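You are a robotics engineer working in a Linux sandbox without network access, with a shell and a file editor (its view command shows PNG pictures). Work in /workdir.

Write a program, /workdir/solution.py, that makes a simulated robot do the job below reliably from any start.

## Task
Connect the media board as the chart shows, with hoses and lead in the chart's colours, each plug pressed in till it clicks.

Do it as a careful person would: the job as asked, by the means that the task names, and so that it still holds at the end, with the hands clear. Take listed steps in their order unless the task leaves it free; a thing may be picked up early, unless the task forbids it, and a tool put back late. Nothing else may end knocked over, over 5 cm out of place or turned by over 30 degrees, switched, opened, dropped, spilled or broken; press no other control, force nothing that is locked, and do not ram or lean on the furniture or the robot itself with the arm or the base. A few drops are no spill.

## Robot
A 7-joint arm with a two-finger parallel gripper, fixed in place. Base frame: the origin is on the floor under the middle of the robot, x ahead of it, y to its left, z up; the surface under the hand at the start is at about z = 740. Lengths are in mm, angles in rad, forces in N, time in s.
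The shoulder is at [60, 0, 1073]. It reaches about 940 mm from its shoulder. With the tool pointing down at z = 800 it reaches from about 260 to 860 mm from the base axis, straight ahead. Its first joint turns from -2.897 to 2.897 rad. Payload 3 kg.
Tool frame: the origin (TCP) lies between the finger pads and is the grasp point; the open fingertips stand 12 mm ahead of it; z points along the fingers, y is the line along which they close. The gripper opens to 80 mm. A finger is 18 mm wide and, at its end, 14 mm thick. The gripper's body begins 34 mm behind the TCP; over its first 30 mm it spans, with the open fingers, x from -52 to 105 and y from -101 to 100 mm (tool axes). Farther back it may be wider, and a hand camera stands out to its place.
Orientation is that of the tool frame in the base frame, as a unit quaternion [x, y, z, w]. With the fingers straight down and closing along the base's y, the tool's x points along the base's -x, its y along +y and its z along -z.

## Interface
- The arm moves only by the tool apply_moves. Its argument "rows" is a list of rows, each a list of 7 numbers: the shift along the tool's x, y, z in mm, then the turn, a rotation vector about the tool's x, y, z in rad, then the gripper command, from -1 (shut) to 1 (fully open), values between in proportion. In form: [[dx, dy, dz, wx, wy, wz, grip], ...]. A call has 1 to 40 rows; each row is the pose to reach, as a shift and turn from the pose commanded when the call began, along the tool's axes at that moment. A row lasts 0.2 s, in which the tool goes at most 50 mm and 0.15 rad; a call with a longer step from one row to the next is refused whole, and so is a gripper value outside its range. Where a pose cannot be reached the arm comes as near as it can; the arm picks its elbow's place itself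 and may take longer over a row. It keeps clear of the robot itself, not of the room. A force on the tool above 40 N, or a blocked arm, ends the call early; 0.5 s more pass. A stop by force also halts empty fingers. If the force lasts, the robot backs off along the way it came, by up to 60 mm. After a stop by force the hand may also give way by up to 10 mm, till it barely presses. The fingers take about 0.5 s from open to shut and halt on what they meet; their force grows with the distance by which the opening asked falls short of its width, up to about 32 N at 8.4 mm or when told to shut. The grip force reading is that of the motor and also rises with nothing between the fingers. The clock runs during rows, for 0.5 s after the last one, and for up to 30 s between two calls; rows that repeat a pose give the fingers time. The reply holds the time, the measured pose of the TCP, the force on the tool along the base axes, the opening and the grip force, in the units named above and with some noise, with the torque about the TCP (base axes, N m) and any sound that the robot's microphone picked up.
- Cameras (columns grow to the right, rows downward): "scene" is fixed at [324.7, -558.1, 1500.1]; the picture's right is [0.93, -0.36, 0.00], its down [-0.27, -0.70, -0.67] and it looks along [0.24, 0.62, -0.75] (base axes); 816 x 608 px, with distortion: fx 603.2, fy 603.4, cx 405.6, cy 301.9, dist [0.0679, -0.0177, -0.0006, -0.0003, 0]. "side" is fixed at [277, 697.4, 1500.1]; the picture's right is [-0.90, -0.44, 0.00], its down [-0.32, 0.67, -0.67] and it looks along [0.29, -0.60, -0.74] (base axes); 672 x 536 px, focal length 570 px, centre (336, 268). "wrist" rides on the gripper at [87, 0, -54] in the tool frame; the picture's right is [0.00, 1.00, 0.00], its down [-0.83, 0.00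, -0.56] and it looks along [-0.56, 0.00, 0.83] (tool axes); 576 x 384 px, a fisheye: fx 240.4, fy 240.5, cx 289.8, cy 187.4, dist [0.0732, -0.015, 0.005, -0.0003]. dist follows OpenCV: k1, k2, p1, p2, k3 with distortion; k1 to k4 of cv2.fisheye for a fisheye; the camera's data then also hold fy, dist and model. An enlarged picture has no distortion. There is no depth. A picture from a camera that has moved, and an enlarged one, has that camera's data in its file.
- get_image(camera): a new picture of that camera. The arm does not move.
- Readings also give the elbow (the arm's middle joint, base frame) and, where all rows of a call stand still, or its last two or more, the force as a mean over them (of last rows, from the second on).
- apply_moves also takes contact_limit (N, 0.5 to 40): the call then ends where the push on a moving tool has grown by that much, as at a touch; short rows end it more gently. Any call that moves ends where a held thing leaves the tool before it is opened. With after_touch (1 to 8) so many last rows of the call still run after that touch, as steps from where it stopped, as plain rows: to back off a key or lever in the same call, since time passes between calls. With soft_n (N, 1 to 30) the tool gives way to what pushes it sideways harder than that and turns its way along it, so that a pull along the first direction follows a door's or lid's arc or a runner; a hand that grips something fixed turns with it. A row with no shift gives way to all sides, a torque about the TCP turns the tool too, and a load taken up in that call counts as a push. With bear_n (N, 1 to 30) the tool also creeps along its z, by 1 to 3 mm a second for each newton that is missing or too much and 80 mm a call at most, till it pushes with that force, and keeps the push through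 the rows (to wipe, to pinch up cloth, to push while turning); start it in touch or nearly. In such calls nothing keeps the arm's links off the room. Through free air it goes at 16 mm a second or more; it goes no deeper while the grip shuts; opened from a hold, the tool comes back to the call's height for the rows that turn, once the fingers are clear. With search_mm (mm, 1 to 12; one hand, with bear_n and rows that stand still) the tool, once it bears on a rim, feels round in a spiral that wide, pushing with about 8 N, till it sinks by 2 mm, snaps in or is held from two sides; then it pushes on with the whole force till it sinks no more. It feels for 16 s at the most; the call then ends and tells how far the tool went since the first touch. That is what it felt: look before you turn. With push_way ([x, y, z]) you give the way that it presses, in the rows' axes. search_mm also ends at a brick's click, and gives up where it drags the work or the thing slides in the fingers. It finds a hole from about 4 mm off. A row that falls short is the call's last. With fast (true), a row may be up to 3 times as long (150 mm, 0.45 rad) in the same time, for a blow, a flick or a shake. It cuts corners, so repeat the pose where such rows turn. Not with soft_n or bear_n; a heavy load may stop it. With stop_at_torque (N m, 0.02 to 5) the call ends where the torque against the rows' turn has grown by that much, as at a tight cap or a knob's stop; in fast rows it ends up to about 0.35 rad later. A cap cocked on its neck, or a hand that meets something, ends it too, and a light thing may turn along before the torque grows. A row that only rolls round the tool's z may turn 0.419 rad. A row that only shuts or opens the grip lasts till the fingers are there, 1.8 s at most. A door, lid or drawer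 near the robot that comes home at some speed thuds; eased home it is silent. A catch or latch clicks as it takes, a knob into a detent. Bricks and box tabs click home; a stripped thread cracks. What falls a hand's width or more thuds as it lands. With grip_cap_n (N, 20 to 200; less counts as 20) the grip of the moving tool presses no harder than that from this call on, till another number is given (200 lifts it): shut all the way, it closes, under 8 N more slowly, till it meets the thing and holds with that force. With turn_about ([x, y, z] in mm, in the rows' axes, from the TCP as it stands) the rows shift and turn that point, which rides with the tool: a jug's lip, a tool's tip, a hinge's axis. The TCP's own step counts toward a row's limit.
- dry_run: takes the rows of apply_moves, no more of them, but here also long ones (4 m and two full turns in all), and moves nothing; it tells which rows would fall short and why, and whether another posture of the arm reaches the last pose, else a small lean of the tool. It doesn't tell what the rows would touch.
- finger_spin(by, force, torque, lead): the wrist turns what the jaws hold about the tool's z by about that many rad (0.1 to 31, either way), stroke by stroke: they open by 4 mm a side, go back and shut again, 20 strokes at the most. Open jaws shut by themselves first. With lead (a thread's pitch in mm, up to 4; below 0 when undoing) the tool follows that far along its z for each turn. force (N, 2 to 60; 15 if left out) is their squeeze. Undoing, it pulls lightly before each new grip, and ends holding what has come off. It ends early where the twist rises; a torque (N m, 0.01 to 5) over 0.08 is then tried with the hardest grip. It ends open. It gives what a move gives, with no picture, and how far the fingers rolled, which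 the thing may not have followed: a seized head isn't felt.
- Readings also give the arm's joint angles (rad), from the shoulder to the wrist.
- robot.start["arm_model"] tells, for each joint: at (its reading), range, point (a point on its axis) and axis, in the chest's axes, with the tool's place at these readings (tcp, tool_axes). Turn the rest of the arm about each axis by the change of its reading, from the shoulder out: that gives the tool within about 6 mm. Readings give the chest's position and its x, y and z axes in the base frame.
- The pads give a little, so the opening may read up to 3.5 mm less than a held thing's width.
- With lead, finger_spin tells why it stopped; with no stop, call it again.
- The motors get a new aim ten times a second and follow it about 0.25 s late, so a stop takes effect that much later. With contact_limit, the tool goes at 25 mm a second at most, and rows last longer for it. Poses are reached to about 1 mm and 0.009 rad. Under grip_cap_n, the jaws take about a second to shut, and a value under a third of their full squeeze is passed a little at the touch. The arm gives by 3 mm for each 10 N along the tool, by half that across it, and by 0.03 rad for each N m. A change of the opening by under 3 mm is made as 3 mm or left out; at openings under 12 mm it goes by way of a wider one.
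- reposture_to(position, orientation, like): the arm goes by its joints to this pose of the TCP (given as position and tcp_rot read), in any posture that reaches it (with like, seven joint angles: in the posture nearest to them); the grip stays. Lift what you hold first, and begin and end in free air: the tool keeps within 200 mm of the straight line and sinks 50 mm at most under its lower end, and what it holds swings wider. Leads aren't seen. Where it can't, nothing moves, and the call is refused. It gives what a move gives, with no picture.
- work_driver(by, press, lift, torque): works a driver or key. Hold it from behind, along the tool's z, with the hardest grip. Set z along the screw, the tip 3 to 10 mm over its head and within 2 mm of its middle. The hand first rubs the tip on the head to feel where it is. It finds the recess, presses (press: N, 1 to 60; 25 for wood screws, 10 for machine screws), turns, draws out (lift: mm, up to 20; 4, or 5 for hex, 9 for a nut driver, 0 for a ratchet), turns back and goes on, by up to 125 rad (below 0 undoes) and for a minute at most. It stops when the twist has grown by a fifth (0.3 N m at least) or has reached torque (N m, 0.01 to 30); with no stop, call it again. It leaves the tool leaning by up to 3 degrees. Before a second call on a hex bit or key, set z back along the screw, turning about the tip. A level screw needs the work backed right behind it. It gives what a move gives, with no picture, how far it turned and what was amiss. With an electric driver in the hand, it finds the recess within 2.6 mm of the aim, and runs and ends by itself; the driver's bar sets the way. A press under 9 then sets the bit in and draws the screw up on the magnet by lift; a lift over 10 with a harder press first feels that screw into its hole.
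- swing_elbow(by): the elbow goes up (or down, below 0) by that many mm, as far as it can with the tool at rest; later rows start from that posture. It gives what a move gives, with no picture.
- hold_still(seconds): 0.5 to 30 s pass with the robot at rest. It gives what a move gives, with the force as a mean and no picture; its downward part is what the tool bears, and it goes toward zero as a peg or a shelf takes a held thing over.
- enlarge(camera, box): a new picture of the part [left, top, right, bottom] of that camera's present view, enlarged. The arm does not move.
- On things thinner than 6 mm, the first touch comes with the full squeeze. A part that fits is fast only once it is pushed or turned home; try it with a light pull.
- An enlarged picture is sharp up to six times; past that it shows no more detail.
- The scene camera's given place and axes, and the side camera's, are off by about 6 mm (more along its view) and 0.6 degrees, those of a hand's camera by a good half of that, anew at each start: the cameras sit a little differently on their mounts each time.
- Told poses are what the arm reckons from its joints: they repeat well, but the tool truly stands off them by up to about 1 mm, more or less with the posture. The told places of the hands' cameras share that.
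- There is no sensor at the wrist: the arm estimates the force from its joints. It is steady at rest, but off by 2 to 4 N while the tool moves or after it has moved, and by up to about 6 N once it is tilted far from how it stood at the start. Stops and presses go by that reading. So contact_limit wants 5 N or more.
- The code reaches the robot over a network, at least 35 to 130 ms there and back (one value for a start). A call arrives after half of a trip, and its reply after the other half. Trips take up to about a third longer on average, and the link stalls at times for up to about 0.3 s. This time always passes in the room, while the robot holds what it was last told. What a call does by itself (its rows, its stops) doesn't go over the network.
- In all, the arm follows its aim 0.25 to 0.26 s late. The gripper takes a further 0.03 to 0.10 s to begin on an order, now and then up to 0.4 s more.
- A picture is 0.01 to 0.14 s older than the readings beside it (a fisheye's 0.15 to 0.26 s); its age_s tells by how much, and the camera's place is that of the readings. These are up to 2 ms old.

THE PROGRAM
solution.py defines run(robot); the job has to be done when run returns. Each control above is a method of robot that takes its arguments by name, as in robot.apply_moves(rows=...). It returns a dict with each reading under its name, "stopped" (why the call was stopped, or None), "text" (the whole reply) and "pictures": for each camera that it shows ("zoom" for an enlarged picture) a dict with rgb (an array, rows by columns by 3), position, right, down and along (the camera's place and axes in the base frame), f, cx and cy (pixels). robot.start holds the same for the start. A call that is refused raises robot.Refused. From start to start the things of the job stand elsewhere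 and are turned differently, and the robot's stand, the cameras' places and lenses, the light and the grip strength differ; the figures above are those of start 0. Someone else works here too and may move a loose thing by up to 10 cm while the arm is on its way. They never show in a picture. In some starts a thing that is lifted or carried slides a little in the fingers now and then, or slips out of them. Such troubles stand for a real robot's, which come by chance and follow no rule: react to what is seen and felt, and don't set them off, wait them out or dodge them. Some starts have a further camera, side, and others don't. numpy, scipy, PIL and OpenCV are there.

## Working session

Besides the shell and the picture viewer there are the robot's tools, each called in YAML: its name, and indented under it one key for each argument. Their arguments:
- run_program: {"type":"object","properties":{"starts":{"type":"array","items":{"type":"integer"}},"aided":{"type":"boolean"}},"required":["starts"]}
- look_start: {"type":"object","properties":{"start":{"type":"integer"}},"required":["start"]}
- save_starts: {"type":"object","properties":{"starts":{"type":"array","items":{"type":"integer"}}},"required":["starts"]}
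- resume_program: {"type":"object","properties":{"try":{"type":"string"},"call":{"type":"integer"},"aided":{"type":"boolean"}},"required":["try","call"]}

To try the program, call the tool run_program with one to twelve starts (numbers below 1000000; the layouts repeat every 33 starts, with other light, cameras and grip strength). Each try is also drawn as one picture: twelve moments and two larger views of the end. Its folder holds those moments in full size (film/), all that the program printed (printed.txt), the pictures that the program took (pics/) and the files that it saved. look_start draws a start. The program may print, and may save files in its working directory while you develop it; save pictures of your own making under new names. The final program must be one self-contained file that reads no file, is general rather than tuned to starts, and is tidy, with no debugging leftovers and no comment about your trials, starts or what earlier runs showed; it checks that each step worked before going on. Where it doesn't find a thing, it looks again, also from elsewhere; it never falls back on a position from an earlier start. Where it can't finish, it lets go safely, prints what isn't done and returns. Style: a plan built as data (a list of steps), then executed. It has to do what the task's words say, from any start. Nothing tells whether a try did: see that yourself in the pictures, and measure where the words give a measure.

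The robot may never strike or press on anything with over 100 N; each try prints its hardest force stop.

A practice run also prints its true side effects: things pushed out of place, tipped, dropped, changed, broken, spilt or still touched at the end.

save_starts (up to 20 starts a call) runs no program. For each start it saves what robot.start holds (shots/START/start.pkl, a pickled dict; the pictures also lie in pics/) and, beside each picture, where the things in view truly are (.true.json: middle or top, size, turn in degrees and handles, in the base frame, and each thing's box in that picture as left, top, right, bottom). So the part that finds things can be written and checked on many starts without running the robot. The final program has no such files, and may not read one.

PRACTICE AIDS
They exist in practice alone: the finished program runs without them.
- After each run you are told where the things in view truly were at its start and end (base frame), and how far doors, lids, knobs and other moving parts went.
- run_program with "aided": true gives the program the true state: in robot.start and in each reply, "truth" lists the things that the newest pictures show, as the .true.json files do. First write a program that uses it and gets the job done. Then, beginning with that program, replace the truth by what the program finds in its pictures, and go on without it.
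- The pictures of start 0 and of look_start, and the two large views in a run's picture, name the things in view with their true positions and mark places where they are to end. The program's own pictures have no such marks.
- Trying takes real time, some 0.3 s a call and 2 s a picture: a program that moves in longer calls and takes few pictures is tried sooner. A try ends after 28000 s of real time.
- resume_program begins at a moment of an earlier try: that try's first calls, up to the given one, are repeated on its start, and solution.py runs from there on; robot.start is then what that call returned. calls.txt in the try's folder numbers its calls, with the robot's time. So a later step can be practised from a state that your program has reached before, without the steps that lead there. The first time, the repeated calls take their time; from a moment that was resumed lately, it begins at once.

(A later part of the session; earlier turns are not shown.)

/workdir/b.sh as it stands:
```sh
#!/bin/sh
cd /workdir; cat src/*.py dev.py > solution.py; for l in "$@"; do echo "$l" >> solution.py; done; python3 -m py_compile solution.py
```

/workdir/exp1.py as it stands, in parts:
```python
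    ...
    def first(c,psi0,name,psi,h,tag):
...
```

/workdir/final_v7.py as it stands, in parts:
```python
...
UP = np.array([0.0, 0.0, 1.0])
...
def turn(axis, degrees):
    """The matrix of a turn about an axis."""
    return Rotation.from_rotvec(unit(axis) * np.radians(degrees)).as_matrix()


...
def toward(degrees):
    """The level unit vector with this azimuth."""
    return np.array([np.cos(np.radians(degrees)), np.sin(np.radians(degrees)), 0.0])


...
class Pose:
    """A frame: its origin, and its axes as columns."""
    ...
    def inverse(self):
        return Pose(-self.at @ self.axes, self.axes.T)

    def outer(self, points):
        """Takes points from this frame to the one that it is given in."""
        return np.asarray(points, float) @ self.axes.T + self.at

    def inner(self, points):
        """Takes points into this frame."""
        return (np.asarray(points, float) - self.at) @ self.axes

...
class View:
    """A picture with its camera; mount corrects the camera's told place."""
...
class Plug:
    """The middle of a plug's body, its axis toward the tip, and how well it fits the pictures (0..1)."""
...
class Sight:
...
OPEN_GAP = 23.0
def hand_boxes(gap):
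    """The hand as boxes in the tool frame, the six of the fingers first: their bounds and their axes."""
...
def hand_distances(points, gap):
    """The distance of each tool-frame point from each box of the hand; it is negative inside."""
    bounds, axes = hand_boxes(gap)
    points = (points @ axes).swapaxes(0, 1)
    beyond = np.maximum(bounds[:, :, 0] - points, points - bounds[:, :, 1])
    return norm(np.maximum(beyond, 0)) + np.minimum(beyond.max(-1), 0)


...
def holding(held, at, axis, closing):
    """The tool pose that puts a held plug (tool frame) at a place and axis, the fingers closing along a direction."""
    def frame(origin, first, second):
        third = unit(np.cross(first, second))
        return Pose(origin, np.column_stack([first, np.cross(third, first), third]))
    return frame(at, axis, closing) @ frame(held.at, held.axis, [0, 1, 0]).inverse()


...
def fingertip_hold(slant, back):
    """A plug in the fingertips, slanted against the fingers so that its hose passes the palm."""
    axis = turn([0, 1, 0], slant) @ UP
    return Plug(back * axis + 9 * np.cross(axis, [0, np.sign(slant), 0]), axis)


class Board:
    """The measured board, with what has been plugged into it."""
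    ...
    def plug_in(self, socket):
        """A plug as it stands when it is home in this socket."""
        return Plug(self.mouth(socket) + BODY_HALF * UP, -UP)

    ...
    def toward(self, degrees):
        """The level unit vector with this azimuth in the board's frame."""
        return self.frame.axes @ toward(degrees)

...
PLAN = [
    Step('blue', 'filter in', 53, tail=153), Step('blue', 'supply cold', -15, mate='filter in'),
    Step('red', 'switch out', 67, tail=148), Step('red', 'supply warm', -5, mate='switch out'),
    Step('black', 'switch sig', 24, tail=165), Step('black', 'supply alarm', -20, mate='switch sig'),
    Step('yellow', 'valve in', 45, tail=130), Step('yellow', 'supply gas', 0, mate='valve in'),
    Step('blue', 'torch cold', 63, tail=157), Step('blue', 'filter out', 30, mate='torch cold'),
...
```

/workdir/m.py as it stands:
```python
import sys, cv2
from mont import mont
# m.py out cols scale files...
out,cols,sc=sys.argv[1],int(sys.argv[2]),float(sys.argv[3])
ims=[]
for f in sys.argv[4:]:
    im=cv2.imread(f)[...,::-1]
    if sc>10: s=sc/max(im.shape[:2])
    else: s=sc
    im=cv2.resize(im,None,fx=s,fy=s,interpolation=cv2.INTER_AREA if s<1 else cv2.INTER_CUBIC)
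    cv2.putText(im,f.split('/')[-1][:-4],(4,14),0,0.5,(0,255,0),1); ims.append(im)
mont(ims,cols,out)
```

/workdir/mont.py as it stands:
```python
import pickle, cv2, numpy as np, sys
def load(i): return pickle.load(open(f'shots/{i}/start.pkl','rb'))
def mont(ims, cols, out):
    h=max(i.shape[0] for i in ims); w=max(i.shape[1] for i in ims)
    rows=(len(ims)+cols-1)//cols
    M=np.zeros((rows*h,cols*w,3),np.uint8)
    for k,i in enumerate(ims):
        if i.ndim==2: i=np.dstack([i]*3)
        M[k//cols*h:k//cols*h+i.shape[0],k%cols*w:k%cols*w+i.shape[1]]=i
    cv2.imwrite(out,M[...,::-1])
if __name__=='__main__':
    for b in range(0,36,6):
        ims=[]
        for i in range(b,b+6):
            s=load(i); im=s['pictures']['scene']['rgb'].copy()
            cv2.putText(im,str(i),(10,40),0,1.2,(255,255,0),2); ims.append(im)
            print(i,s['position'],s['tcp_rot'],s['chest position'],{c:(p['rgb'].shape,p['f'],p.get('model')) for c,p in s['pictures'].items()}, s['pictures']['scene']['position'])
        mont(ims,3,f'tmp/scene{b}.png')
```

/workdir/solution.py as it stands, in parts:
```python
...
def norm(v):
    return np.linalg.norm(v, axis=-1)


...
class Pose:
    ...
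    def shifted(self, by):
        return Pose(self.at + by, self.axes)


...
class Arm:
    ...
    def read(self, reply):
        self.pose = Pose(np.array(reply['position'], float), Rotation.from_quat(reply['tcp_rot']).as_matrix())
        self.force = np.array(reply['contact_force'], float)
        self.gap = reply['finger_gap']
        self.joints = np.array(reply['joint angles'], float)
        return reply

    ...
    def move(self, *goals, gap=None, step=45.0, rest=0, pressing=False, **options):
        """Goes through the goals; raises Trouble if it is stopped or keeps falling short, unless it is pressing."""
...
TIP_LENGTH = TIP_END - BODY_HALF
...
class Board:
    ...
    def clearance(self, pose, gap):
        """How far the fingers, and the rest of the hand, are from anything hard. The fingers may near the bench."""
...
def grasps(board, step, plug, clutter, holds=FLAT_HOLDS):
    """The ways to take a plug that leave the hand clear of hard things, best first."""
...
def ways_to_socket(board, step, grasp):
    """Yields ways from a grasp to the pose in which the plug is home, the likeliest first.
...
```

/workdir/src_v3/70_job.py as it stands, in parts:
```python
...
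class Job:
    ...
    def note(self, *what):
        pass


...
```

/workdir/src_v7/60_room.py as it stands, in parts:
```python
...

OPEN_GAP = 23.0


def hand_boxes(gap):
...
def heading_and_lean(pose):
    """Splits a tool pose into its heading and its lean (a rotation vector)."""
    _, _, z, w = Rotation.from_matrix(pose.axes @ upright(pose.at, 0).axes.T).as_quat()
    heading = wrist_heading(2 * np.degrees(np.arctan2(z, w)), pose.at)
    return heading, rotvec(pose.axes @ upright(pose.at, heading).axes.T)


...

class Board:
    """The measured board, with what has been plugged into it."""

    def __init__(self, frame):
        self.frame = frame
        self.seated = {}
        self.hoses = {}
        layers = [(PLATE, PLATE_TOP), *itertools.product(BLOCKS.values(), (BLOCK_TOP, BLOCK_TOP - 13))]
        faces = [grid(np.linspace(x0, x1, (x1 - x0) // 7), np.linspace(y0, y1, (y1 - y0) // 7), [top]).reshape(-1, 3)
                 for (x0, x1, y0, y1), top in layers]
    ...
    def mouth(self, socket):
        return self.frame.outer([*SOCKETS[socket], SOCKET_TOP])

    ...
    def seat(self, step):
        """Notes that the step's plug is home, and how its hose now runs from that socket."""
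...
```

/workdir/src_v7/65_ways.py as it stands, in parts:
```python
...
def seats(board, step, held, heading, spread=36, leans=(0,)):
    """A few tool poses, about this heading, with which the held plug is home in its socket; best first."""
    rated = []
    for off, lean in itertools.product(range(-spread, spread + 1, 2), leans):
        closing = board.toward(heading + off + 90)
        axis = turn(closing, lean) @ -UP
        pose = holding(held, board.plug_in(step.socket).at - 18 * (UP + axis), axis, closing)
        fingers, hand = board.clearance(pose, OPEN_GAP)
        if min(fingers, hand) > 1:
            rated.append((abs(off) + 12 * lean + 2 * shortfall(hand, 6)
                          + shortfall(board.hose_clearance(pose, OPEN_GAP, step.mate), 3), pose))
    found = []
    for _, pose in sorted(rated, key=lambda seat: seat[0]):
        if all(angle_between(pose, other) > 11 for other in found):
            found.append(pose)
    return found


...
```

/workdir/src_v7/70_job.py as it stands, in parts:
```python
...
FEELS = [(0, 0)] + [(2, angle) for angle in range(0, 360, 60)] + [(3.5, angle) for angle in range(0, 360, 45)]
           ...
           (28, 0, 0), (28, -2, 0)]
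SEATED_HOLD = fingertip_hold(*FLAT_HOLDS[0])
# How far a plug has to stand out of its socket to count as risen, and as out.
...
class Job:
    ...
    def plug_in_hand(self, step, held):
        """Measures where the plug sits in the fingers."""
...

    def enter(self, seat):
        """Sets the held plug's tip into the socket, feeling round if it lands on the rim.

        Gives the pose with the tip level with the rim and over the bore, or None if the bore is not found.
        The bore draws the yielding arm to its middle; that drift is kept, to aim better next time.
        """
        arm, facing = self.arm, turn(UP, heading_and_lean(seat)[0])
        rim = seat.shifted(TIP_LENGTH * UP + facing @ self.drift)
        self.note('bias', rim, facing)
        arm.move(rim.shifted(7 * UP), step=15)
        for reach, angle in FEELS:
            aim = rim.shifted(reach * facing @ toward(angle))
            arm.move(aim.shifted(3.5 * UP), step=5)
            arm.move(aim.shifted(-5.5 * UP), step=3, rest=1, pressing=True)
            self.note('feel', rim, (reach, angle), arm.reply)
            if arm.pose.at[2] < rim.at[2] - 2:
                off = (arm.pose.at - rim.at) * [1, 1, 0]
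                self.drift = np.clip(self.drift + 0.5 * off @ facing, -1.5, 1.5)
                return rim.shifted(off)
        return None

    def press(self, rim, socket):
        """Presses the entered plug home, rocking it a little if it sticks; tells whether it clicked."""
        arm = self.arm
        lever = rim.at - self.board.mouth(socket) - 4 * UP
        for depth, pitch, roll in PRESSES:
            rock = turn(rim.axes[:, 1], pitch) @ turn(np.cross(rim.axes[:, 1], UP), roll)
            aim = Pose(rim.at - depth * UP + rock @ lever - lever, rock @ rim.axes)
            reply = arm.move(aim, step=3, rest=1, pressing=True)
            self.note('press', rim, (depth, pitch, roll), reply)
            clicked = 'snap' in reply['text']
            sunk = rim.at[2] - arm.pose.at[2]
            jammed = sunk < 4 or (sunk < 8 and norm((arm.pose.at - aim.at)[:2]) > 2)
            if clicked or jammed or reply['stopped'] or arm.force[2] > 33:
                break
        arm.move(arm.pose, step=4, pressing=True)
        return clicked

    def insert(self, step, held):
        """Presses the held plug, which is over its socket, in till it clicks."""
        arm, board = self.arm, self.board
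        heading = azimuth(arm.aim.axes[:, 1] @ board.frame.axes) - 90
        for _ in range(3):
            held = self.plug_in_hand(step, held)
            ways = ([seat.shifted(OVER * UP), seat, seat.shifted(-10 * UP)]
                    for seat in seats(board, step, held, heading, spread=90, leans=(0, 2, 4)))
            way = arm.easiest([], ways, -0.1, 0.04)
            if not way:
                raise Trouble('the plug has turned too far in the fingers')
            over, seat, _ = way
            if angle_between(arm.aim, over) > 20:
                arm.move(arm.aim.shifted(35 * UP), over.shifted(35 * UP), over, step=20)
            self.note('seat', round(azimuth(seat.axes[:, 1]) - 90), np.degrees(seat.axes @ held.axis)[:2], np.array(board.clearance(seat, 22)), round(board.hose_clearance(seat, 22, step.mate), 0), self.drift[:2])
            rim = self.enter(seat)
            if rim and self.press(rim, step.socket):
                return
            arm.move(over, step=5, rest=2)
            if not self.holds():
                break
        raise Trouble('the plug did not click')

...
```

View /workdir/tmp/a.png

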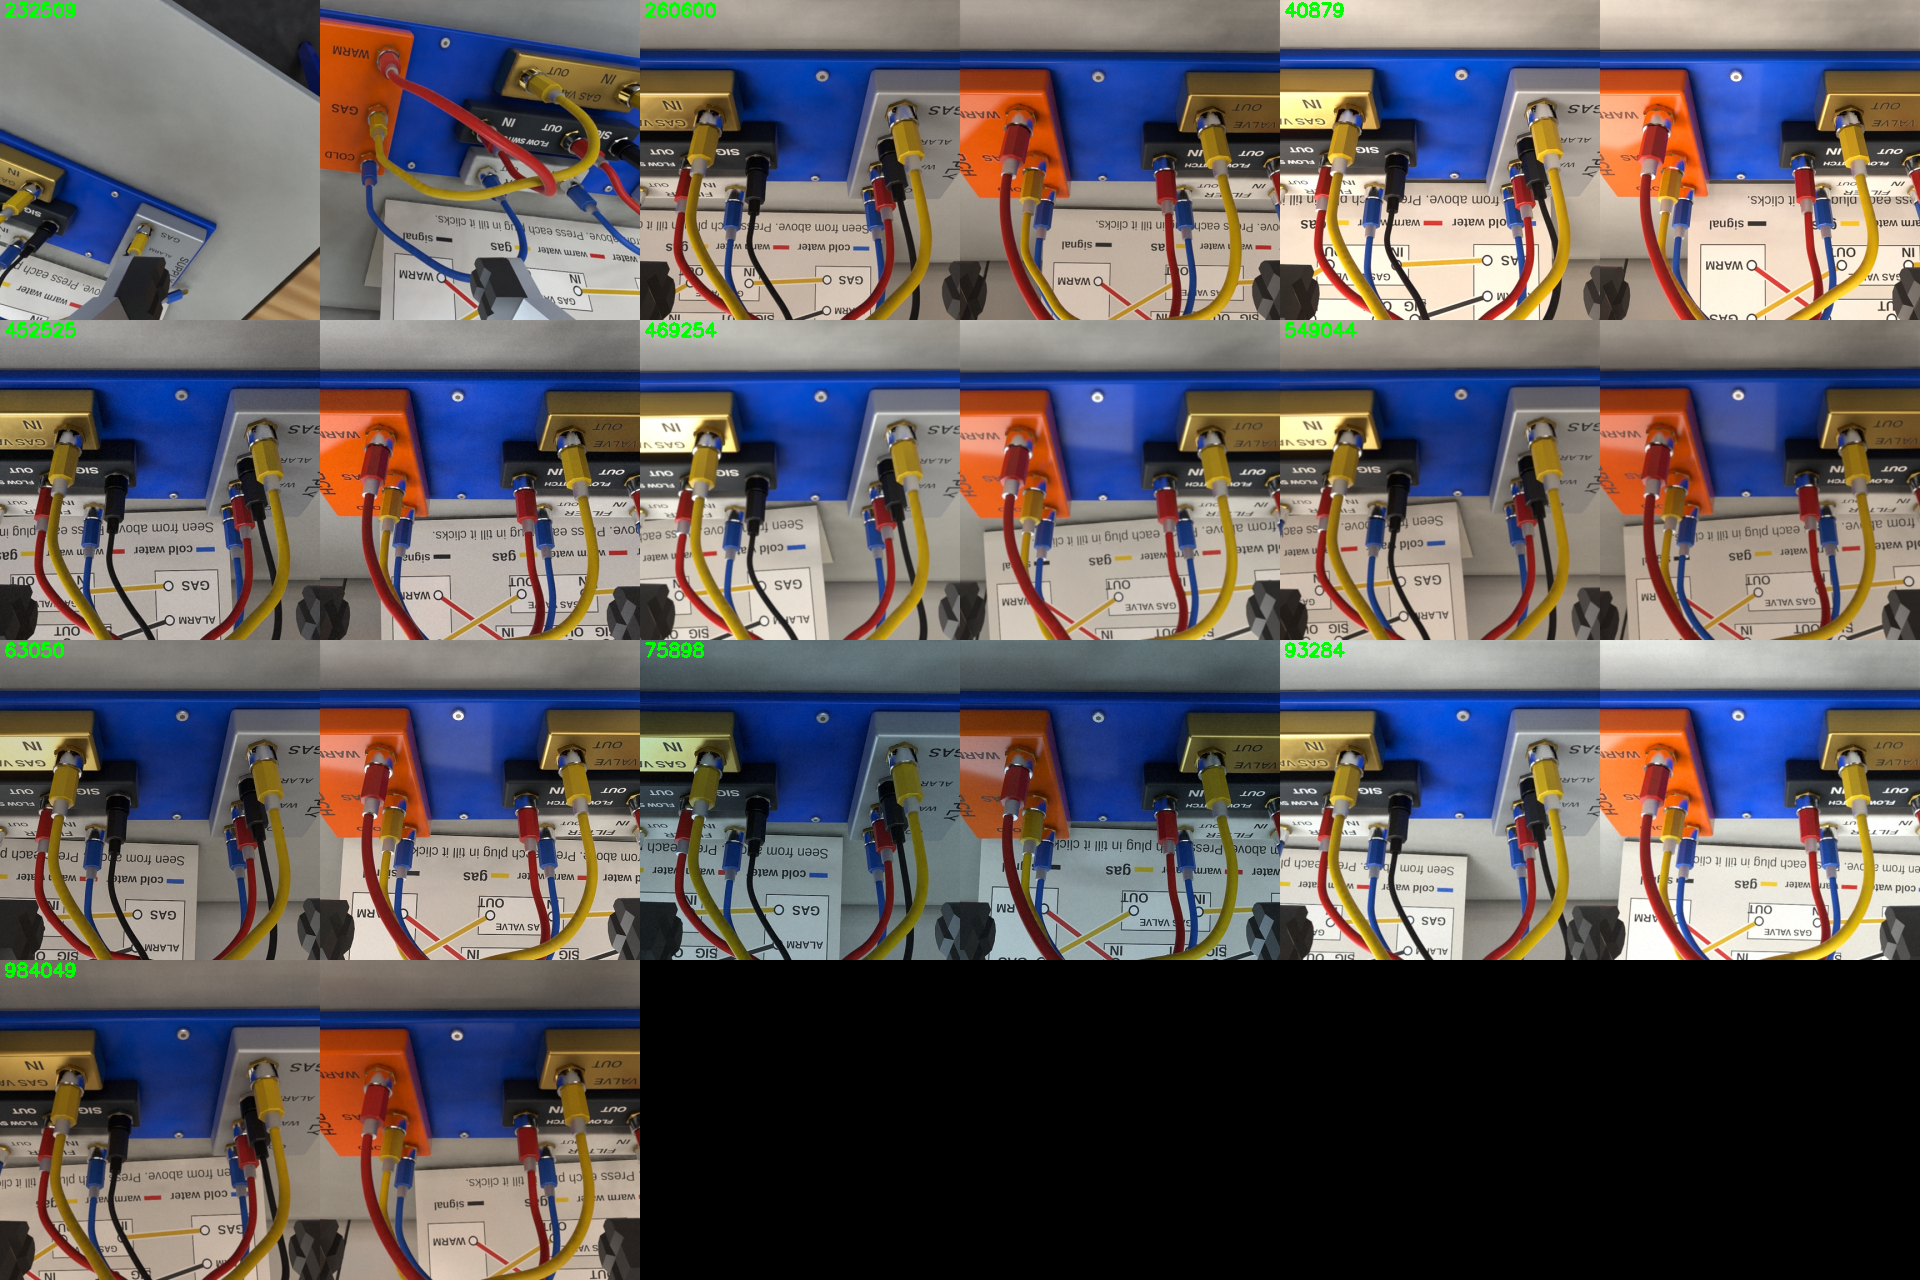

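```bash
cd /workdir && cat > t40.py <<'E'
import json,pickle,glob
from final_v7 import *
np.set_printoptions(suppress=True,precision=1,linewidth=200)
at,R,(ma,mR)=pickle.load(open('runs/046_start163452/board.pkl','rb')); st=pickle.load(open('runs/046_start163452/start.pkl','rb'))
B=Board(Pose(at,R)); eye=Pose(np.array(st['position'],float),Rotation.from_quat(st['tcp_rot']).as_matrix()).inverse()@View(st['pictures']['wrist']).told
def parts(pose,gap=OPEN_GAP):
    d=hand_distances(pose.inner(B.solid),gap); k=6+d[:,6:].min(0).argmin(); p=B.frame.inner(B.solid[d[:,k].argmin()])
    bounds, axes = hand_boxes(gap)
    corners = np.array([list(itertools.product(*box)) for box in bounds]) @ axes.transpose(0, 2, 1)
    x, y, z = np.moveaxis(B.frame.inner(pose.outer(corners)), -1, 0)
    chart = np.maximum(0.9 * (92 + 0.49 * z - x), z - 275)
    return 'b%d %.0f@%d,%d c%.0f'%(k,d[:,k].min(),p[0],p[1],chart.min())
stp=PLAN[0]
for sl in (43,48,53,58):
    h=fingertip_hold(37,7); T=turn([0,1,0],sl-37); h=Plug(h.at-7*h.axis+7*T@h.axis,T@h.axis)
    print(sl,' | '.join('%d: %s'%(hd,parts(holding(h,B.plug_in(stp.socket).at,-UP,B.toward(hd+90)))) for hd in (20,30,40,47,53,57,60,65,70,80,90)))
E
python3 t40.py; grep -h -B0 -m1 " held " runs/034_*/log.txt runs/044_*/log.txt | awk '{printf "%s ", $14}'; echo; for f in runs/034_* runs/044_*; do awk '/ near /{s=$6} / held /{printf "%s ", s; exit}' $f/log.txt; done; python3 m.py tmp/a.png 5 380 $(ls runs/047_start232509/pics/*.png | sed -n 11,15p)
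```

```text
43 20: b11 0@-53,11 c52 | 30: b11 0@-43,-3 c49 | 40: b11 -0@-33,-19 c37 | 47: b11 -0@-46,-41 c27 | 53: b11 0@-18,-37 c20 | 57: b11 -2@-6,-65 c15 | 60: b11 -5@-6,-65 c12 | 65: b11 -11@0,-62 c6 | 70: b11 -8@6,-65 c-0 | 80: b11 1@43,-65 c-11 | 90: b11 1@43,-65 c-20
48 20: b11 -8@-52,3 c52 | 30: b11 -8@-43,-11 c49 | 40: b11 -8@-34,-27 c38 | 47: b11 -6@-18,-37 c28 | 53: b11 -8@-18,-44 c21 | 57: b11 -8@-9,-52 c16 | 60: b11 -8@0,-52 c12 | 65: b11 -8@0,-59 c5 | 70: b11 -8@9,-59 c-2 | 80: b11 -8@33,-66 c-13 | 90: b11 -9@53,-66 c-22
53 20: b11 -10@-53,11 c52 | 30: b11 -10@-43,-11 c49 | 40: b11 -10@-34,-27 c39 | 47: b11 -7@-18,-37 c29 | 53: b11 -10@-18,-44 c21 | 57: b11 -10@-9,-44 c14 | 60: b11 -9@-9,-52 c10 | 65: b11 -8@9,-52 c3 | 70: b11 -9@9,-59 c-3 | 80: b11 -10@33,-66 c-15 | 90: b11 -10@53,-66 c-23
58 20: b11 -11@-53,11 c52 | 30: b11 -10@-43,-3 c49 | 40: b11 -9@-34,-27 c40 | 47: b11 -8@-19,-29 c28 | 53: b11 -8@-9,-37 c19 | 57: b11 -11@-9,-44 c13 | 60: b11 -9@0,-45 c8 | 65: b11 -10@9,-52 c1 | 70: b11 -8@18,-52 c-5 | 80: b11 -10@33,-58 c-16 | 90: b11 -10@53,-66 c-25
-3.8  -0.2  0.2  -0.8  -2.7  -1.5  -0.7  -3.0  -0.7  -3.9  0.2  -0.3  -0.5  -0.3  -0.3  -0.6  -2.5  -4.6  -1.3  -0.4  -0.9  0.1  0.0  -3.8 
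40 40 40 40 40 40 40 40 40 40 40 40 40 40 40 40 40 40 40 40 40 40 40 40 
```

View /workdir/tmp/a.png

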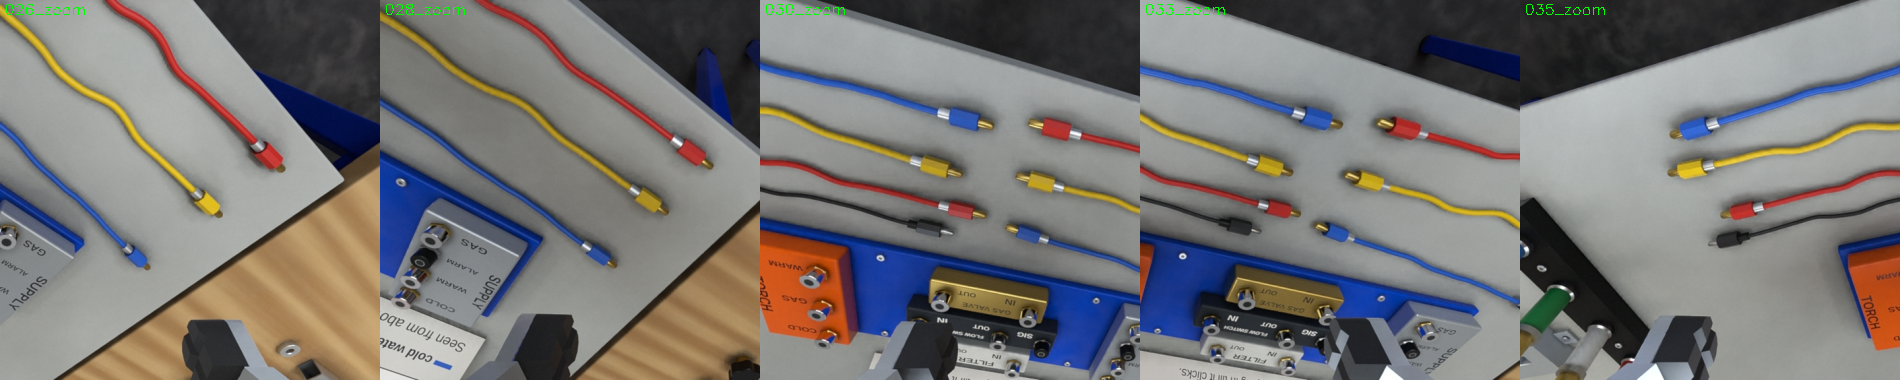

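```bash
cd /workdir && python3 - <<'E'
def rep(p,*pairs):
    s=open(p).read()
    for a,b in pairs:
        assert s.count(a)==1,(p,a,s.count(a))
        s=s.replace(a,b)
    open(p,'w').write(s)
rep('src/60_room.py',
 ('''class Board:
''','''def pivoted(held, degrees):
    """A held plug after it has turned between the pads toward the line of the fingers."""
    axis = turn([0, 1, 0], -degrees) @ held.axis
    return Plug(held.at + PIVOT * (held.axis - axis), axis)


class Board:
'''),
 ('OPEN_GAP = 23.0\n','OPEN_GAP = 23.0\nPIVOT = -4.6  # where along a held plug the pads bear on it\n'))
rep('src/65_ways.py',
 ('''    """A few tool poses, about this heading, with which the held plug is home in its socket; best first."""
''','''    """A few tool poses, about this heading, with which the held plug is home in its socket; best first.

    With a lean the hand stands that much steeper, and the plug has to turn in the fingers before it goes in.
    """
'''),
 ('''        closing = board.toward(heading + off + 90)
        axis = turn(closing, lean) @ -UP
        pose = holding(held, board.plug_in(step.socket).at - 18 * (UP + axis), axis, closing)
''','''        pose = holding(pivoted(held, lean), board.plug_in(step.socket).at, -UP, board.toward(heading + off + 90))
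'''),
 ('abs(off) + 12 * lean','abs(off) + 5 * lean'))
s=open('src/70_job.py').read()
a=s.index('    def enter(self, seat):'); b=s.index('    def press(self, rim, socket):')
s=s[:a]+'''    def enter(self, seat, aside):
        """Sets the held plug's tip into the socket, feeling round if it lands on the rim.

        A leaning plug, whose tip stands aside in the seat, is righted once the bore holds it.
        Gives the pose with the tip level with the rim and over the bore, or None if the bore is not found.
        The bore draws the yielding arm to its middle; that drift is kept, to aim better next time.
        """
        arm, facing = self.arm, turn(UP, heading_and_lean(seat)[0])
        rim = seat.shifted(TIP_LENGTH * UP + facing @ self.drift - aside)
        self.note('bias', rim, facing)
        arm.move(rim.shifted(7 * UP), step=15)
        for reach, angle in FEELS:
            aim = rim.shifted(reach * facing @ toward(angle))
            arm.move(aim.shifted(3.5 * UP), step=5)
            arm.move(aim.shifted(-5.5 * UP), step=3, rest=1, pressing=True)
            self.note('feel', rim, (reach, angle), arm.reply)
            if arm.pose.at[2] < rim.at[2] - 2:
                off = (arm.pose.at - rim.at) * [1, 1, 0]
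                if norm(aside) > 0.5:
                    arm.move(rim.shifted(off + aside - 7 * UP), step=1, pressing=True)
                    self.note('feel', rim.shifted(off + aside), ('righted', round(norm(aside), 1)), arm.reply)
                else:
                    self.drift = np.clip(self.drift + 0.5 * off @ facing, -1.5, 1.5)
                return rim.shifted(off + aside)
        return None

'''+s[b:]
open('src/70_job.py','w').write(s)
rep('src/70_job.py',
 ('''        for _ in range(3):
            held = self.plug_in_hand(step, held)
''','''        # A first plug is turned only a little, since the tail of its hose swings round with it.
        spread = 90 if step.mate else 24
        for _ in range(3):
            held = self.plug_in_hand(step, held)
'''),
 ('heading, spread=90, leans=(0, 2, 4)))','heading, spread, LEANS))'),
 ('rim = self.enter(seat)','rim = self.enter(seat, (seat.outer(held.tip) - board.mouth(step.socket)) * [1, 1, 0])'),
 ('SEATED_HOLD = ','# How far a plug that has turned in the fingers may be turned back in the bore.\nLEANS = (0, 2, 4, 7, 10, 14, 18, 24)\nSEATED_HOLD = '))
E
cat > tmp/x.py <<'E'
FLAT_HOLDS=((57,7),(57,7))
_seats=seats
def seats(board,step,held,heading,spread=36,leans=None):
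    sl=np.degrees(np.arctan2(held.axis[0],held.axis[2]))
    return _seats(board,step,held,heading,min(spread,24),[l for l in LEANS if sl-l<46] or (24,))
E
./b.sh MAXTR=3 UPTO=6 ROUNDS=1 SIDE=False; cat tmp/x.py >> solution.py
```

```text
(no output)
```

run_program:
  starts: [232509,114]
  aided: true

```text
start 232509: the program ran to its end; ended at 130 s after 107 calls; force stops 0; side effects: mb blue1 b is still touched; picture: runs/048_start232509/film.png
truly, at the start (base frame, mm): blue hose middle [499.0, -9.0, 744.0]; blue hose plug middle [497.0, 140.0, 747.0], turned 180.0 degrees; blue hose plug middle [500.0, -159.0, 747.0], turned 179.0 degrees; blue hose middle [624.0, 363.0, 744.0]; blue hose plug middle [644.0, 511.0, 747.0], turned 172.0 degrees; blue hose plug middle [605.0, 215.0, 747.0], turned 171.0 degrees; red hose middle [483.0, 365.0, 744.0]; red hose plug middle [480.0, 515.0, 747.0], turned -177.0 degrees; red hose plug middle [485.0, 216.0, 747.0], turned -178.0 degrees; red hose middle [593.0, -4.0, 744.0]; red hose plug middle [594.0, 146.0, 747.0], turned -178.0 degrees; red hose plug middle [592.0, -153.0, 747.0], turned -179.0 degrees; yellow hose middle [544.0, 364.0, 744.0]; yellow hose plug middle [548.0, 513.0, 747.0], turned 179.0 degrees; yellow hose plug middle [540.0, 214.0, 747.0], turned 178.0 degrees; yellow hose middle [543.0, -31.0, 744.0]
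truly, at the end (base frame, mm): blue hose middle [498.0, -10.0, 744.0]; blue hose plug middle [498.0, 139.0, 747.0], turned 178.0 degrees; blue hose middle [514.0, 277.0, 755.0]; blue hose plug middle [511.0, 426.0, 747.0], turned -169.0 degrees; blue hose plug middle [514.0, 129.0, 774.0], turned 110.0 degrees; red hose middle [483.0, 365.0, 744.0]; red hose plug middle [480.0, 515.0, 747.0], turned -177.0 degrees; red hose plug middle [485.0, 216.0, 747.0], turned -178.0 degrees; red hose middle [593.0, -4.0, 744.0]; red hose plug middle [594.0, 146.0, 747.0], turned -178.0 degrees; red hose plug middle [592.0, -153.0, 747.0], turned -179.0 degrees; yellow hose middle [544.0, 364.0, 744.0]; yellow hose plug middle [548.0, 513.0, 747.0], turned 176.0 degrees; yellow hose plug middle [540.0, 214.0, 747.0], turned 176.0 degrees; yellow hose middle [543.0, -31.0, 744.0]; yellow hose plug middle [551.0, 118.0, 747.0], turned 178.0 degrees
filter in: its plug had to be moved clear first.
filter in: its plug had to be moved clear first.
filter in: its plug had to be moved clear first.

start 114: the program ran to its end; ended at 130 s after 108 calls; force stops 0; side effects: mb blue1 b is still touched; picture: runs/048_start114/film.png
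truly, at the start (base frame, mm): blue hose middle [561.0, -143.0, 744.0]; blue hose plug middle [565.0, 7.0, 747.0], turned 178.0 degrees; blue hose plug middle [558.0, -292.0, 747.0], turned 177.0 degrees; blue hose middle [660.0, 343.0, 744.0]; blue hose plug middle [648.0, 492.0, 747.0], turned -176.0 degrees; blue hose plug middle [672.0, 194.0, 747.0], turned -177.0 degrees; red hose middle [560.0, 309.0, 744.0]; red hose plug middle [560.0, 459.0, 747.0], turned -178.0 degrees; red hose plug middle [560.0, 160.0, 747.0], turned -179.0 degrees; red hose middle [640.0, -77.0, 744.0]; red hose plug middle [643.0, 73.0, 747.0], turned -179.0 degrees; red hose plug middle [637.0, -226.0, 747.0], turned -180.0 degrees; yellow hose middle [611.0, 304.0, 744.0]; yellow hose plug middle [595.0, 453.0, 747.0], turned -173.0 degrees; yellow hose plug middle [626.0, 155.0, 747.0], turned -174.0 degrees; yellow hose middle [608.0, -83.0, 744.0]
truly, at the end (base frame, mm): blue hose middle [565.0, -150.0, 744.0]; blue hose plug middle [565.0, -1.0, 747.0], turned 176.0 degrees; blue hose plug middle [566.0, -300.0, 747.0], turned 175.0 degrees; blue hose middle [560.0, 209.0, 758.0]; blue hose plug middle [525.0, 66.0, 774.0], turned -120.0 degrees; red hose plug middle [560.0, 160.0, 747.0], turned 179.0 degrees; red hose middle [640.0, -77.0, 744.0]; red hose plug middle [643.0, 73.0, 747.0], turned -179.0 degrees; red hose plug middle [637.0, -226.0, 747.0], turned -180.0 degrees; yellow hose plug middle [626.0, 155.0, 747.0], turned -178.0 degrees; yellow hose middle [608.0, -83.0, 744.0]; yellow hose plug middle [611.0, 66.0, 747.0], turned 180.0 degrees; yellow hose plug middle [606.0, -233.0, 747.0], turned 179.0 degrees; black signal lead middle [686.0, -56.0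, 744.0]; black signal plug middle [687.0, 93.0, 747.0], turned 179.0 degrees; black signal plug middle [685.0, -206.0, 747.0], turned 178.0 degrees
filter in: its plug had to be moved clear first.
filter in: its plug had to be moved clear first.
filter in: its plug had to be moved clear first.
```

```bash
cd /workdir && for r in runs/048_*; do echo == $r; grep -E " held | feel | press |TROUBLE|DONE|Error|!!" $r/log.txt | sed 's/  */ /g; s/\[[-0-9. ]*\]$//' | cut -c1-120; done
```

```text
== runs/048_start114
 54.6 TROUBLE filter in its plug had to be moved clear first 13.7
 93.7 TROUBLE filter in its plug had to be moved clear first 13.7
129.8 TROUBLE filter in its plug had to be moved clear first 13.7
 self.note('TROUBLE', step.socket, trouble, self.arm.gap)
 if _TR[0]>=MAXTR: raise RuntimeError('enough')
RuntimeError: enough
== runs/048_start232509
 56.2 TROUBLE filter in its plug had to be moved clear first 13.9
 94.4 TROUBLE filter in its plug had to be moved clear first 14.0
129.9 TROUBLE filter in its plug had to be moved clear first 14.0
 self.note('TROUBLE', step.socket, trouble, self.arm.gap)
 if _TR[0]>=MAXTR: raise RuntimeError('enough')
RuntimeError: enough
```

```bash
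cd /workdir && grep -E "costs|unreach|leeway|dry" runs/048_start114/log.txt | head -8 | cut -c1-150; cat > tmp/x.py <<'E'
FLAT_HOLDS=((54,7.5),(54,7.5))
_seats=seats
def seats(board,step,held,heading,spread=36,leans=None):
    sl=np.degrees(np.arctan2(held.axis[0],held.axis[2]))
    return _seats(board,step,held,heading,min(spread,24),[l for l in LEANS if sl-l<43] or (24,))
_fhw=first_hose_way
def first_hose_way(*a): return _fhw(*a)[:-1]
E
./b.sh MAXTR=4 UPTO=6 ROUNDS=1 SIDE=False; cat tmp/x.py >> solution.py; cat > t41.py <<'E'
import pickle
from solution import *
at,R,_=pickle.load(open('runs/048_start114/board.pkl','rb')); B=Board(Pose(at,R))
p=Plug(B.frame.outer([-230,0,7.5]),np.array([0,-1.,0]))
G=grasps(B,PLAN[0],p,np.zeros((0,3)),FLAT_HOLDS); print([round(g.cost) for g in G[:3]])
for w in ways_to_socket(B,PLAN[0],G[0]): print([round(min(B.clearance(q,15))) for q in w])
E
python3 t41.py
```

```text
 27.8 unreachable 43 0.12
 32.5 unreachable 39 0.12
 38.9 costs [39, 39, 42, 42, 43, 43]
 38.9 unreachable 39 0.05
 38.9 unreachable 43 0.05
      leeway 0.78
 71.2 unreachable 49 0.12
 77.7 unreachable 49 0.12
[33, 33, 36]
[22, 22, 22, 22, 22, 22, 22, 22, 22, 22, 22, 22, 22, 22, 22, 22, 22, 6]
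[22, 22, 22, 22, 22, 22, 22, 22, 22, 22, 22, 22, 22, 22, 22, 22, 22, 1]
[22, 22, 22, 22, 22, 22, 22, 22, 22, 22, 22, 22, 22, 22, 22, 22, 22, 7]
[22, 22, 22, 22, 22, 22, 22, 22, 22, 22, 22, 22, 22, 22, 22, 22, 18, 6]
[22, 22, 22, 22, 22, 22, 22, 22, 22, 22, 22, 22, 22, 22, 22, 22, 22, 8]
[22, 22, 22, 22, 22, 22, 22, 22, 22, 22, 22, 22, 22, 22, 22, 22, 22, 8]
```

run_program:
  starts: [114]
  aided: true

```text
start 114: the program ran to its end; ended at 459 s after 334 calls; force stops 0; side effects: mb red2 a is still touched; picture: runs/049_start114/film.png
truly, at the start (base frame, mm): blue hose middle [561.0, -143.0, 744.0]; blue hose plug middle [565.0, 7.0, 747.0], turned 178.0 degrees; blue hose plug middle [558.0, -292.0, 747.0], turned 177.0 degrees; blue hose middle [660.0, 343.0, 744.0]; blue hose plug middle [648.0, 492.0, 747.0], turned -176.0 degrees; blue hose plug middle [672.0, 194.0, 747.0], turned -177.0 degrees; red hose middle [560.0, 309.0, 744.0]; red hose plug middle [560.0, 459.0, 747.0], turned -178.0 degrees; red hose plug middle [560.0, 160.0, 747.0], turned -179.0 degrees; red hose middle [640.0, -77.0, 744.0]; red hose plug middle [643.0, 73.0, 747.0], turned -179.0 degrees; red hose plug middle [637.0, -226.0, 747.0], turned -180.0 degrees; yellow hose middle [611.0, 304.0, 744.0]; yellow hose plug middle [595.0, 453.0, 747.0], turned -173.0 degrees; yellow hose plug middle [626.0, 155.0, 747.0], turned -174.0 degrees; yellow hose middle [608.0, -83.0, 744.0]
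truly, at the end (base frame, mm): blue hose middle [561.0, -143.0, 744.0]; blue hose plug middle [565.0, 7.0, 747.0], turned 178.0 degrees; blue hose plug middle [558.0, -292.0, 747.0], turned 177.0 degrees; blue hose middle [850.0, 256.0, 879.0]; blue hose plug middle [848.0, 188.0, 803.0], turned 51.0 degrees; blue hose plug middle [848.0, 318.0, 803.0], turned -147.0 degrees; red hose middle [737.0, 228.0, 835.0]; red hose plug middle [796.0, 160.0, 826.0], turned 67.0 degrees; red hose plug middle [659.0, 310.0, 753.0], turned -154.0 degrees; red hose middle [640.0, -77.0, 744.0]; red hose plug middle [643.0, 73.0, 747.0], turned -179.0 degrees; red hose plug middle [637.0, -226.0, 747.0], turned -180.0 degrees; yellow hose middle [609.0, 304.0, 744.0]; yellow hose plug middle [595.0, 453.0, 747.0], turned -179.0 degrees; yellow hose plug middle [625.0, 155.0, 747.0], turned -176.0 degrees; yellow hose middle [608.0, -83.0, 744.0]
supply cold: the plug did not click.
switch out: the plug did not click.
switch out: the plug did not click.
switch out: the plug did not click.
```

```bash
cd /workdir && for r in runs/049_*; do echo == $r; grep -E " held | feel | press |TROUBLE|DONE|Error|!!" $r/log.txt | sed 's/  */ /g; s/\[[-0-9. ]*\]$//' | cut -c1-120; done
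```

```text
== runs/049_start114
 53.9 held v10 fit 0.55 tip along -0.1 n -0.7 y 0.8 pitch -1.0 gap 13.7 
 57.1 feel 0 0 [-0.6 0.3 -2.2] [ 0. -0.1 -0. ] [-2.3 1.4 9.2] 13.7 
 59.2 feel righted 7.1 [ 1.6 3.5 -2. ] [ 0.3 -0.8 -0.3] [6.7 8.3 9.7] 13.7 
 60.8 press 18 0 0 [ 1.3 2.8 -6.3] [ 0.3 -1. -0.2] [ 0.5 6.3 21.2] 13.7 
 63.9 held v11 fit 0.56 tip along -0.2 n 2.7 y -0.0 pitch 4.5 gap 13.7 
 67.1 feel 0 0 [-1.2 -0.1 -1.9] [-0.1 -0.1 0.3] [-5.1 0.7 10.6] 13.7 
 69.6 feel 2 0 [1.3 1.7 0.1] [-0.2 -0.4 -0.2] [-2.8 2.4 11.1] 13.7 
 71.9 feel 2 60 [-1.2 0.2 -2.6] [-0.2 -0. -0.2] [-1.3 -1.8 7.8] 13.7 
 73.8 feel righted 5.1 [ 1.8 2.6 -2.8] [ 0.4 -0.6 0.1] [6.2 6.2 8.6] 13.7 
 75.3 press 18 0 0 [ 1.6 2.3 -6.5] [ 0.3 -0.8 -0. ] [-0.6 6.8 20.9] 13.7 
 78.4 held v12 fit 0.56 tip along -0.4 n 2.5 y 0.2 pitch 6.2 gap 13.7 
 82.1 feel 0 0 [-0. 0.9 -3.3] [-0.1 -0. 0.1] [-1.2 2.1 8.6] 13.7 
 83.0 feel righted 1.0 [ 0.5 0.7 -3.8] [-0.2 -0.1 0.2] [-1.6 2.1 10.1] 13.7 
 84.6 press 18 0 0 [ 0.2 0.6 -6.3] [-0.1 -0.5 0.1] [-6. 1.9 24.7] 13.7 
 85.7 press 22 0 0 [ 0.2 0.3 -7. ] [-0.1 -0.7 -0. ] [-8. 1.9 30.7] 13.7 
 86.6 press 23 -2 0 [-0.3 -0.5 -8.8] [-0.4 -2.6 0.1] [-8.6 1.2 28.4] 13.7 
 87.6 press 23 2 0 [ 0.2 0.2 -9.1] [-0.2 0.9 -0.1] [-10.8 0. 27.3] 13.7 
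 88.5 press 24 0 1.5 [ 0.1 -0.8 -10.9] [-1.3 -0.8 0.5] [-9.7 1.7 27. ] 13.7 
 89.5 press 24 0 -1.5 [ -0.8 -0.2 -12.7] [ 1. -0.9 -0.8] [-5.9 1.3 21.5] 13.7 ['heard: snap']
 92.9 DONE filter in wall 92 call 70
110.0 held v16 fit 0.61 tip along -1.1 n 0.5 y 0.5 pitch 2.1 gap 13.7 
113.5 feel 0 0 [ 1.1 -0.2 -2.5] [ 0.2 0.1 -0.1] [-0.7 0.4 5.6] 13.7 
115.0 feel righted 5.1 [ 4.4 -1.5 -2.8] [ 0.2 -0.5 0.1] [ 8.8 -0.1 7.2] 13.7 
116.6 press 18 0 0 [ 4.1 -1. -4.6] [ 0. -0.8 0.1] [ 3.9 -4.1 20.7] 13.7 
119.7 held v17 fit 0.61 tip along 0.1 n 0.3 y 0.3 pitch 0.8 gap 13.7 
122.9 feel 0 0 [ 0.6 -0.1 -2.7] [ 0.2 0. -0.2] [0.4 1.1 5.7] 13.7 
124.4 feel righted 5.1 [ 3.9 -1.3 -2.3] [ 0.2 -0.7 0. ] [10.5 0.1 5.7] 13.7 
125.9 press 18 0 0 [ 3.4 -0.8 -5.7] [-0.1 -0.8 0. ] [ 5.5 -2.3 17.4] 13.7 
129.0 held v18 fit 0.62 tip along 0.1 n -0.3 y 0.2 pitch 0.3 gap 13.7 
132.5 feel 0 0 [-0.3 0.4 -2. ] [ 0.1 0.1 -0.3] [-5.6 0. 7. ] 13.7 
135.0 feel 2 0 [1.2 0.6 0. ] [0. 0. 0.4] [-6.3 1.2 10.4] 13.7 
137.3 feel 2 60 [1.7 1.9 0.5] [-0.2 0.1 -0.1] [-0.4 2.7 7.5] 13.7 
139.8 feel 2 120 [-0.6 -0. -2.2] [-0.2 -0.5 0. ] [-2.1 -1.7 6.3] 13.7 
141.5 feel righted 5.1 [ 4.1 -1.4 -2.8] [-0.3 -1.1 0.2] [9.9 0.1 5.1] 13.7 
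143.1 press 18 0 0 [ 3.7 -1.1 -6.3] [-0.4 -1.3 0.3] [ 5.2 -3.6 18.2] 13.7 
146.1 TROUBLE supply cold the plug did not click 13.7
168.8 held v22 fit 0.58 tip along -1.0 n 0.8 y 1.0 pitch 0.4 gap 14.4 
172.2 feel 0 0 [-0.2 -0.2 -2.3] [ 0.2 0.1 -0.3] [-3.3 0.1 9.1] 14.4 
174.4 feel righted 7.1 [ 2. -0.6 -2.4] [-0. -0.4 -0.1] [4.6 2.8 7.7] 14.1 
175.9 press 18 0 0 [ 1.2 -0.1 -6.5] [ 0.1 -0.6 -0.1] [-2. -0.6 19.1] 14.1 
177.1 press 22 0 0 [ 1.3 -0.1 -7. ] [ 0.1 -0.7 -0.1] [-3.6 -2.1 25.3] 14.1 
178.0 press 23 -2 0 [ 0.3 0.2 -8.9] [-0.1 -2.6 0.2] [-1.7 -2.2 23.2] 14.1 
178.9 press 23 2 0 [ 1.3 0. -8.6] [ 0.1 1. -0.1] [-5.5 -1.3 23.5] 14.1 
179.9 press 24 0 1.5 [ 0.6 -0.6 -9. ] [-1.3 -0.8 1. ] [-6.1 -1.9 25.1] 14.1 
180.8 press 24 0 -1.5 [ 0.9 0.8 -9. ] [ 1.1 -0.9 -0.8] [-6.4 -3.4 23.9] 14.1 
181.8 press 25 -4 0 [ -0.9 0.8 -14.4] [-0.1 -4.6 -0.2] [-2.8 -0.9 20.7] 14.1 ['heard: snap']
185.2 DONE supply cold wall 180 call 150
232.4 held v32 fit 0.50 tip along -0.3 n -2.9 y 0.5 pitch -5.9 gap 13.7 
235.6 feel 0 0 [-0.7 0.5 -3.2] [ 0. 0.3 -0. ] [-4.5 1.6 8.7] 13.7 
238.1 feel righted 9.1 [ 1. 4.3 -2.2] [ 0.4 -0.3 -0.3] [ 2.4 13.5 14.3] 14.1 
239.7 press 18 0 0 [ 1. 3.5 -6.3] [ 0.4 -0.7 -0.4] [-1.8 9.3 24.1] 13.7 
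242.8 held v33 fit 0.53 tip along -0.7 n 4.6 y 0.1 pitch 7.5 gap 13.7 
246.0 feel 0 0 [-1. 0.1 -2. ] [-0.2 0.1 0. ] [-4.9 0.9 12.2] 13.7 
248.6 feel 2 0 [1. 2. 0.1] [-0.1 -0.1 -0.1] [-2.5 1.7 14.9] 13.7 
250.8 feel 2 60 [-0.9 0.7 -1.5] [-0.1 -0.2 -0.1] [-4.3 -0.8 11.4] 13.7 
253.3 feel 2 120 [-1.2 -0.3 -3.1] [ 0.5 -0.4 0.2] [0.4 1. 9.5] 13.7 
255.1 feel righted 5.1 [ 1.3 3.7 -3.5] [ 0.3 -0.9 0.1] [ 3.8 8.8 10.9] 13.7 
256.6 press 18 0 0 [ 1.3 3.2 -6.9] [ 0.3 -1.2 0.1] [-1.8 8.4 26.8] 13.7 
259.5 held v34 fit 0.54 tip along -0.0 n 0.7 y 0.2 pitch 2.1 gap 13.7 
262.7 feel 0 0 [-0.7 -0.3 -1.9] [-0.2 -0.3 0.1] [-4.4 1. 9.2] 13.7 
265.2 feel 2 0 [0.3 1.6 0.3] [-0.2 -0.4 -0.3] [-2.1 1.8 13.9] 13.7 
267.5 feel 2 60 [-1.1 0.7 -1.5] [ 0.3 -0.2 0. ] [-3.3 0.2 8.9] 13.7 
269.8 feel 2 120 [-1.4 -0.2 -2.8] [ 0.3 -0.3 -0. ] [1.5 0.8 6.7] 13.7 
271.5 feel righted 5.1 [ 1.5 4. -3.1] [ 0.2 -0.9 -0.2] [3.9 7.9 9.5] 13.7 
273.1 press 18 0 0 [ 1.5 3.2 -6.2] [ 0.2 -0.8 -0.2] [-0.7 8. 24.6] 13.7 
276.3 TROUBLE switch out the plug did not click 13.7
330.3 held v40 fit 0.48 tip along 0.3 n -0.7 y 0.0 pitch -1.7 gap 14.1 
333.5 feel 0 0 [-1.1 0.8 -2.4] [-0.1 -0.3 -0.1] [-5.1 1.5 11.6] 14.1 
335.7 feel righted 7.1 [ 1.8 5.3 -2.9] [ 0.1 -1.1 -0.5] [ 4.3 9.9 10.9] 14.1 
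337.2 press 18 0 0 [ 1.8 4.7 -5.6] [ 0.2 -1.3 -0.6] [ 1.1 9.5 25.4] 14.1 
340.3 held v41 fit 0.51 tip along -0.1 n 1.3 y -0.0 pitch 2.9 gap 13.7 
343.7 feel 0 0 [-1.3 0.3 -2.2] [ 0. -0. -0.1] [-3.6 1.8 12.1] 13.7 
345.5 feel righted 5.1 [ 1.2 3.5 -3.5] [ 0.1 -0.7 -0. ] [ 6.4 9.5 10.6] 13.7 
347.0 press 18 0 0 [ 1.4 3. -6.3] [ 0. -0.8 -0.1] [ 0.4 8.8 26.3] 13.7 
350.1 held v42 fit 0.53 tip along -0.1 n 0.6 y -0.0 pitch 0.4 gap 13.7 
353.4 feel 0 0 [-0.4 -0.1 -1.1] [-0.2 -0. 0.1] [-5.5 2. 13.6] 13.7 
355.9 feel 2 0 [0.6 2. 0.1] [-0.1 -0.1 -0.1] [-4.2 1. 13.5] 13.7 
358.4 feel 2 60 [-1.2 0.7 -1.4] [ 0.3 0. -0.1] [-1.8 -2.3 12.7] 13.7 
360.6 feel 2 120 [-1.7 -0.1 -2.8] [ 0.3 -0.1 -0.1] [0.9 1.3 8. ] 13.7 
362.4 feel righted 5.1 [ 1.5 3.9 -3. ] [ 0.5 -0.7 -0.4] [5.6 7.9 9.9] 13.7 
363.9 press 18 0 0 [ 1.4 3.2 -6.6] [ 0.4 -0.8 -0.4] [-0.4 7.6 23.6] 13.7 
366.8 TROUBLE switch out the plug did not click 13.7
418.0 held v46 fit 0.48 tip along -1.0 n -0.4 y 0.3 pitch -3.6 gap 13.7 
421.4 feel 0 0 [-0.4 -0.3 -1.7] [ 0.4 -0.3 -0.4] [-4.6 0.5 12.4] 13.7 
423.7 feel 2 0 [ 1.6 1.1 -0.1] [-0. 0.1 0.1] [-3.7 0.6 12.2] 13.7 
426.2 feel 2 60 [-0.8 0.8 -1.5] [-0. -0.2 0.1] [-3.5 -1.9 12.6] 13.7 
428.5 feel 2 120 [-1.5 -0.2 -2.5] [ 0.1 -0.3 -0.2] [0.3 1.8 7.7] 13.7 
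430.8 feel righted 9.1 [ 1.8 4.8 -2. ] [ 0.2 -0.9 -0.3] [ 3.2 9.2 11.7] 13.7 
432.3 press 18 0 0 [ 1.6 3.8 -6.5] [ 0.3 -1.1 -0.4] [ 1.9 8.3 22.6] 13.7 
435.4 held v47 fit 0.53 tip along -0.3 n 4.2 y 0.1 pitch 9.4 gap 13.7 
438.8 feel 0 0 [-1.1 -0.3 -3.1] [-0.1 -0. 0.5] [-2.6 0.3 10.1] 13.7 
440.3 feel righted 3.6 [ 1. 2.9 -3.6] [-0. -0.6 0.2] [ 3.4 7.2 10. ] 13.7 
441.8 press 18 0 0 [ 1. 2.6 -7.2] [ 0.1 -0.9 0.1] [-2.4 5.8 26. ] 13.7 
444.7 held v48 fit 0.54 tip along -0.1 n 0.1 y 0.2 pitch 0.1 gap 13.7 
448.4 feel 0 0 [-0.6 -0.3 -1.7] [-0.2 -0.2 0.1] [-5.4 0. 13.4] 13.7 
450.7 feel 2 0 [0.8 1.6 0.2] [ 0.1 0.2 -0.1] [-4.3 0.9 14.5] 13.7 
453.1 feel 2 60 [-1.2 -0. -3. ] [ 0.2 -0.1 -0.1] [-2.1 -0.3 10.7] 13.7 
454.9 feel righted 3.6 [ 1.2 2.9 -3.4] [ 0.1 -0.6 -0.2] [ 0.8 6.7 12.6] 13.7 
456.4 press 18 0 0 [ 1.1 2.6 -6.9] [ 0.1 -0.9 -0.4] [-3.7 7. 28.5] 13.7 
459.3 TROUBLE switch out the plug did not click 13.7
 self.note('TROUBLE', step.socket, trouble, self.arm.gap)
 if _TR[0]>=MAXTR: raise RuntimeError('enough')
RuntimeError: enough
```

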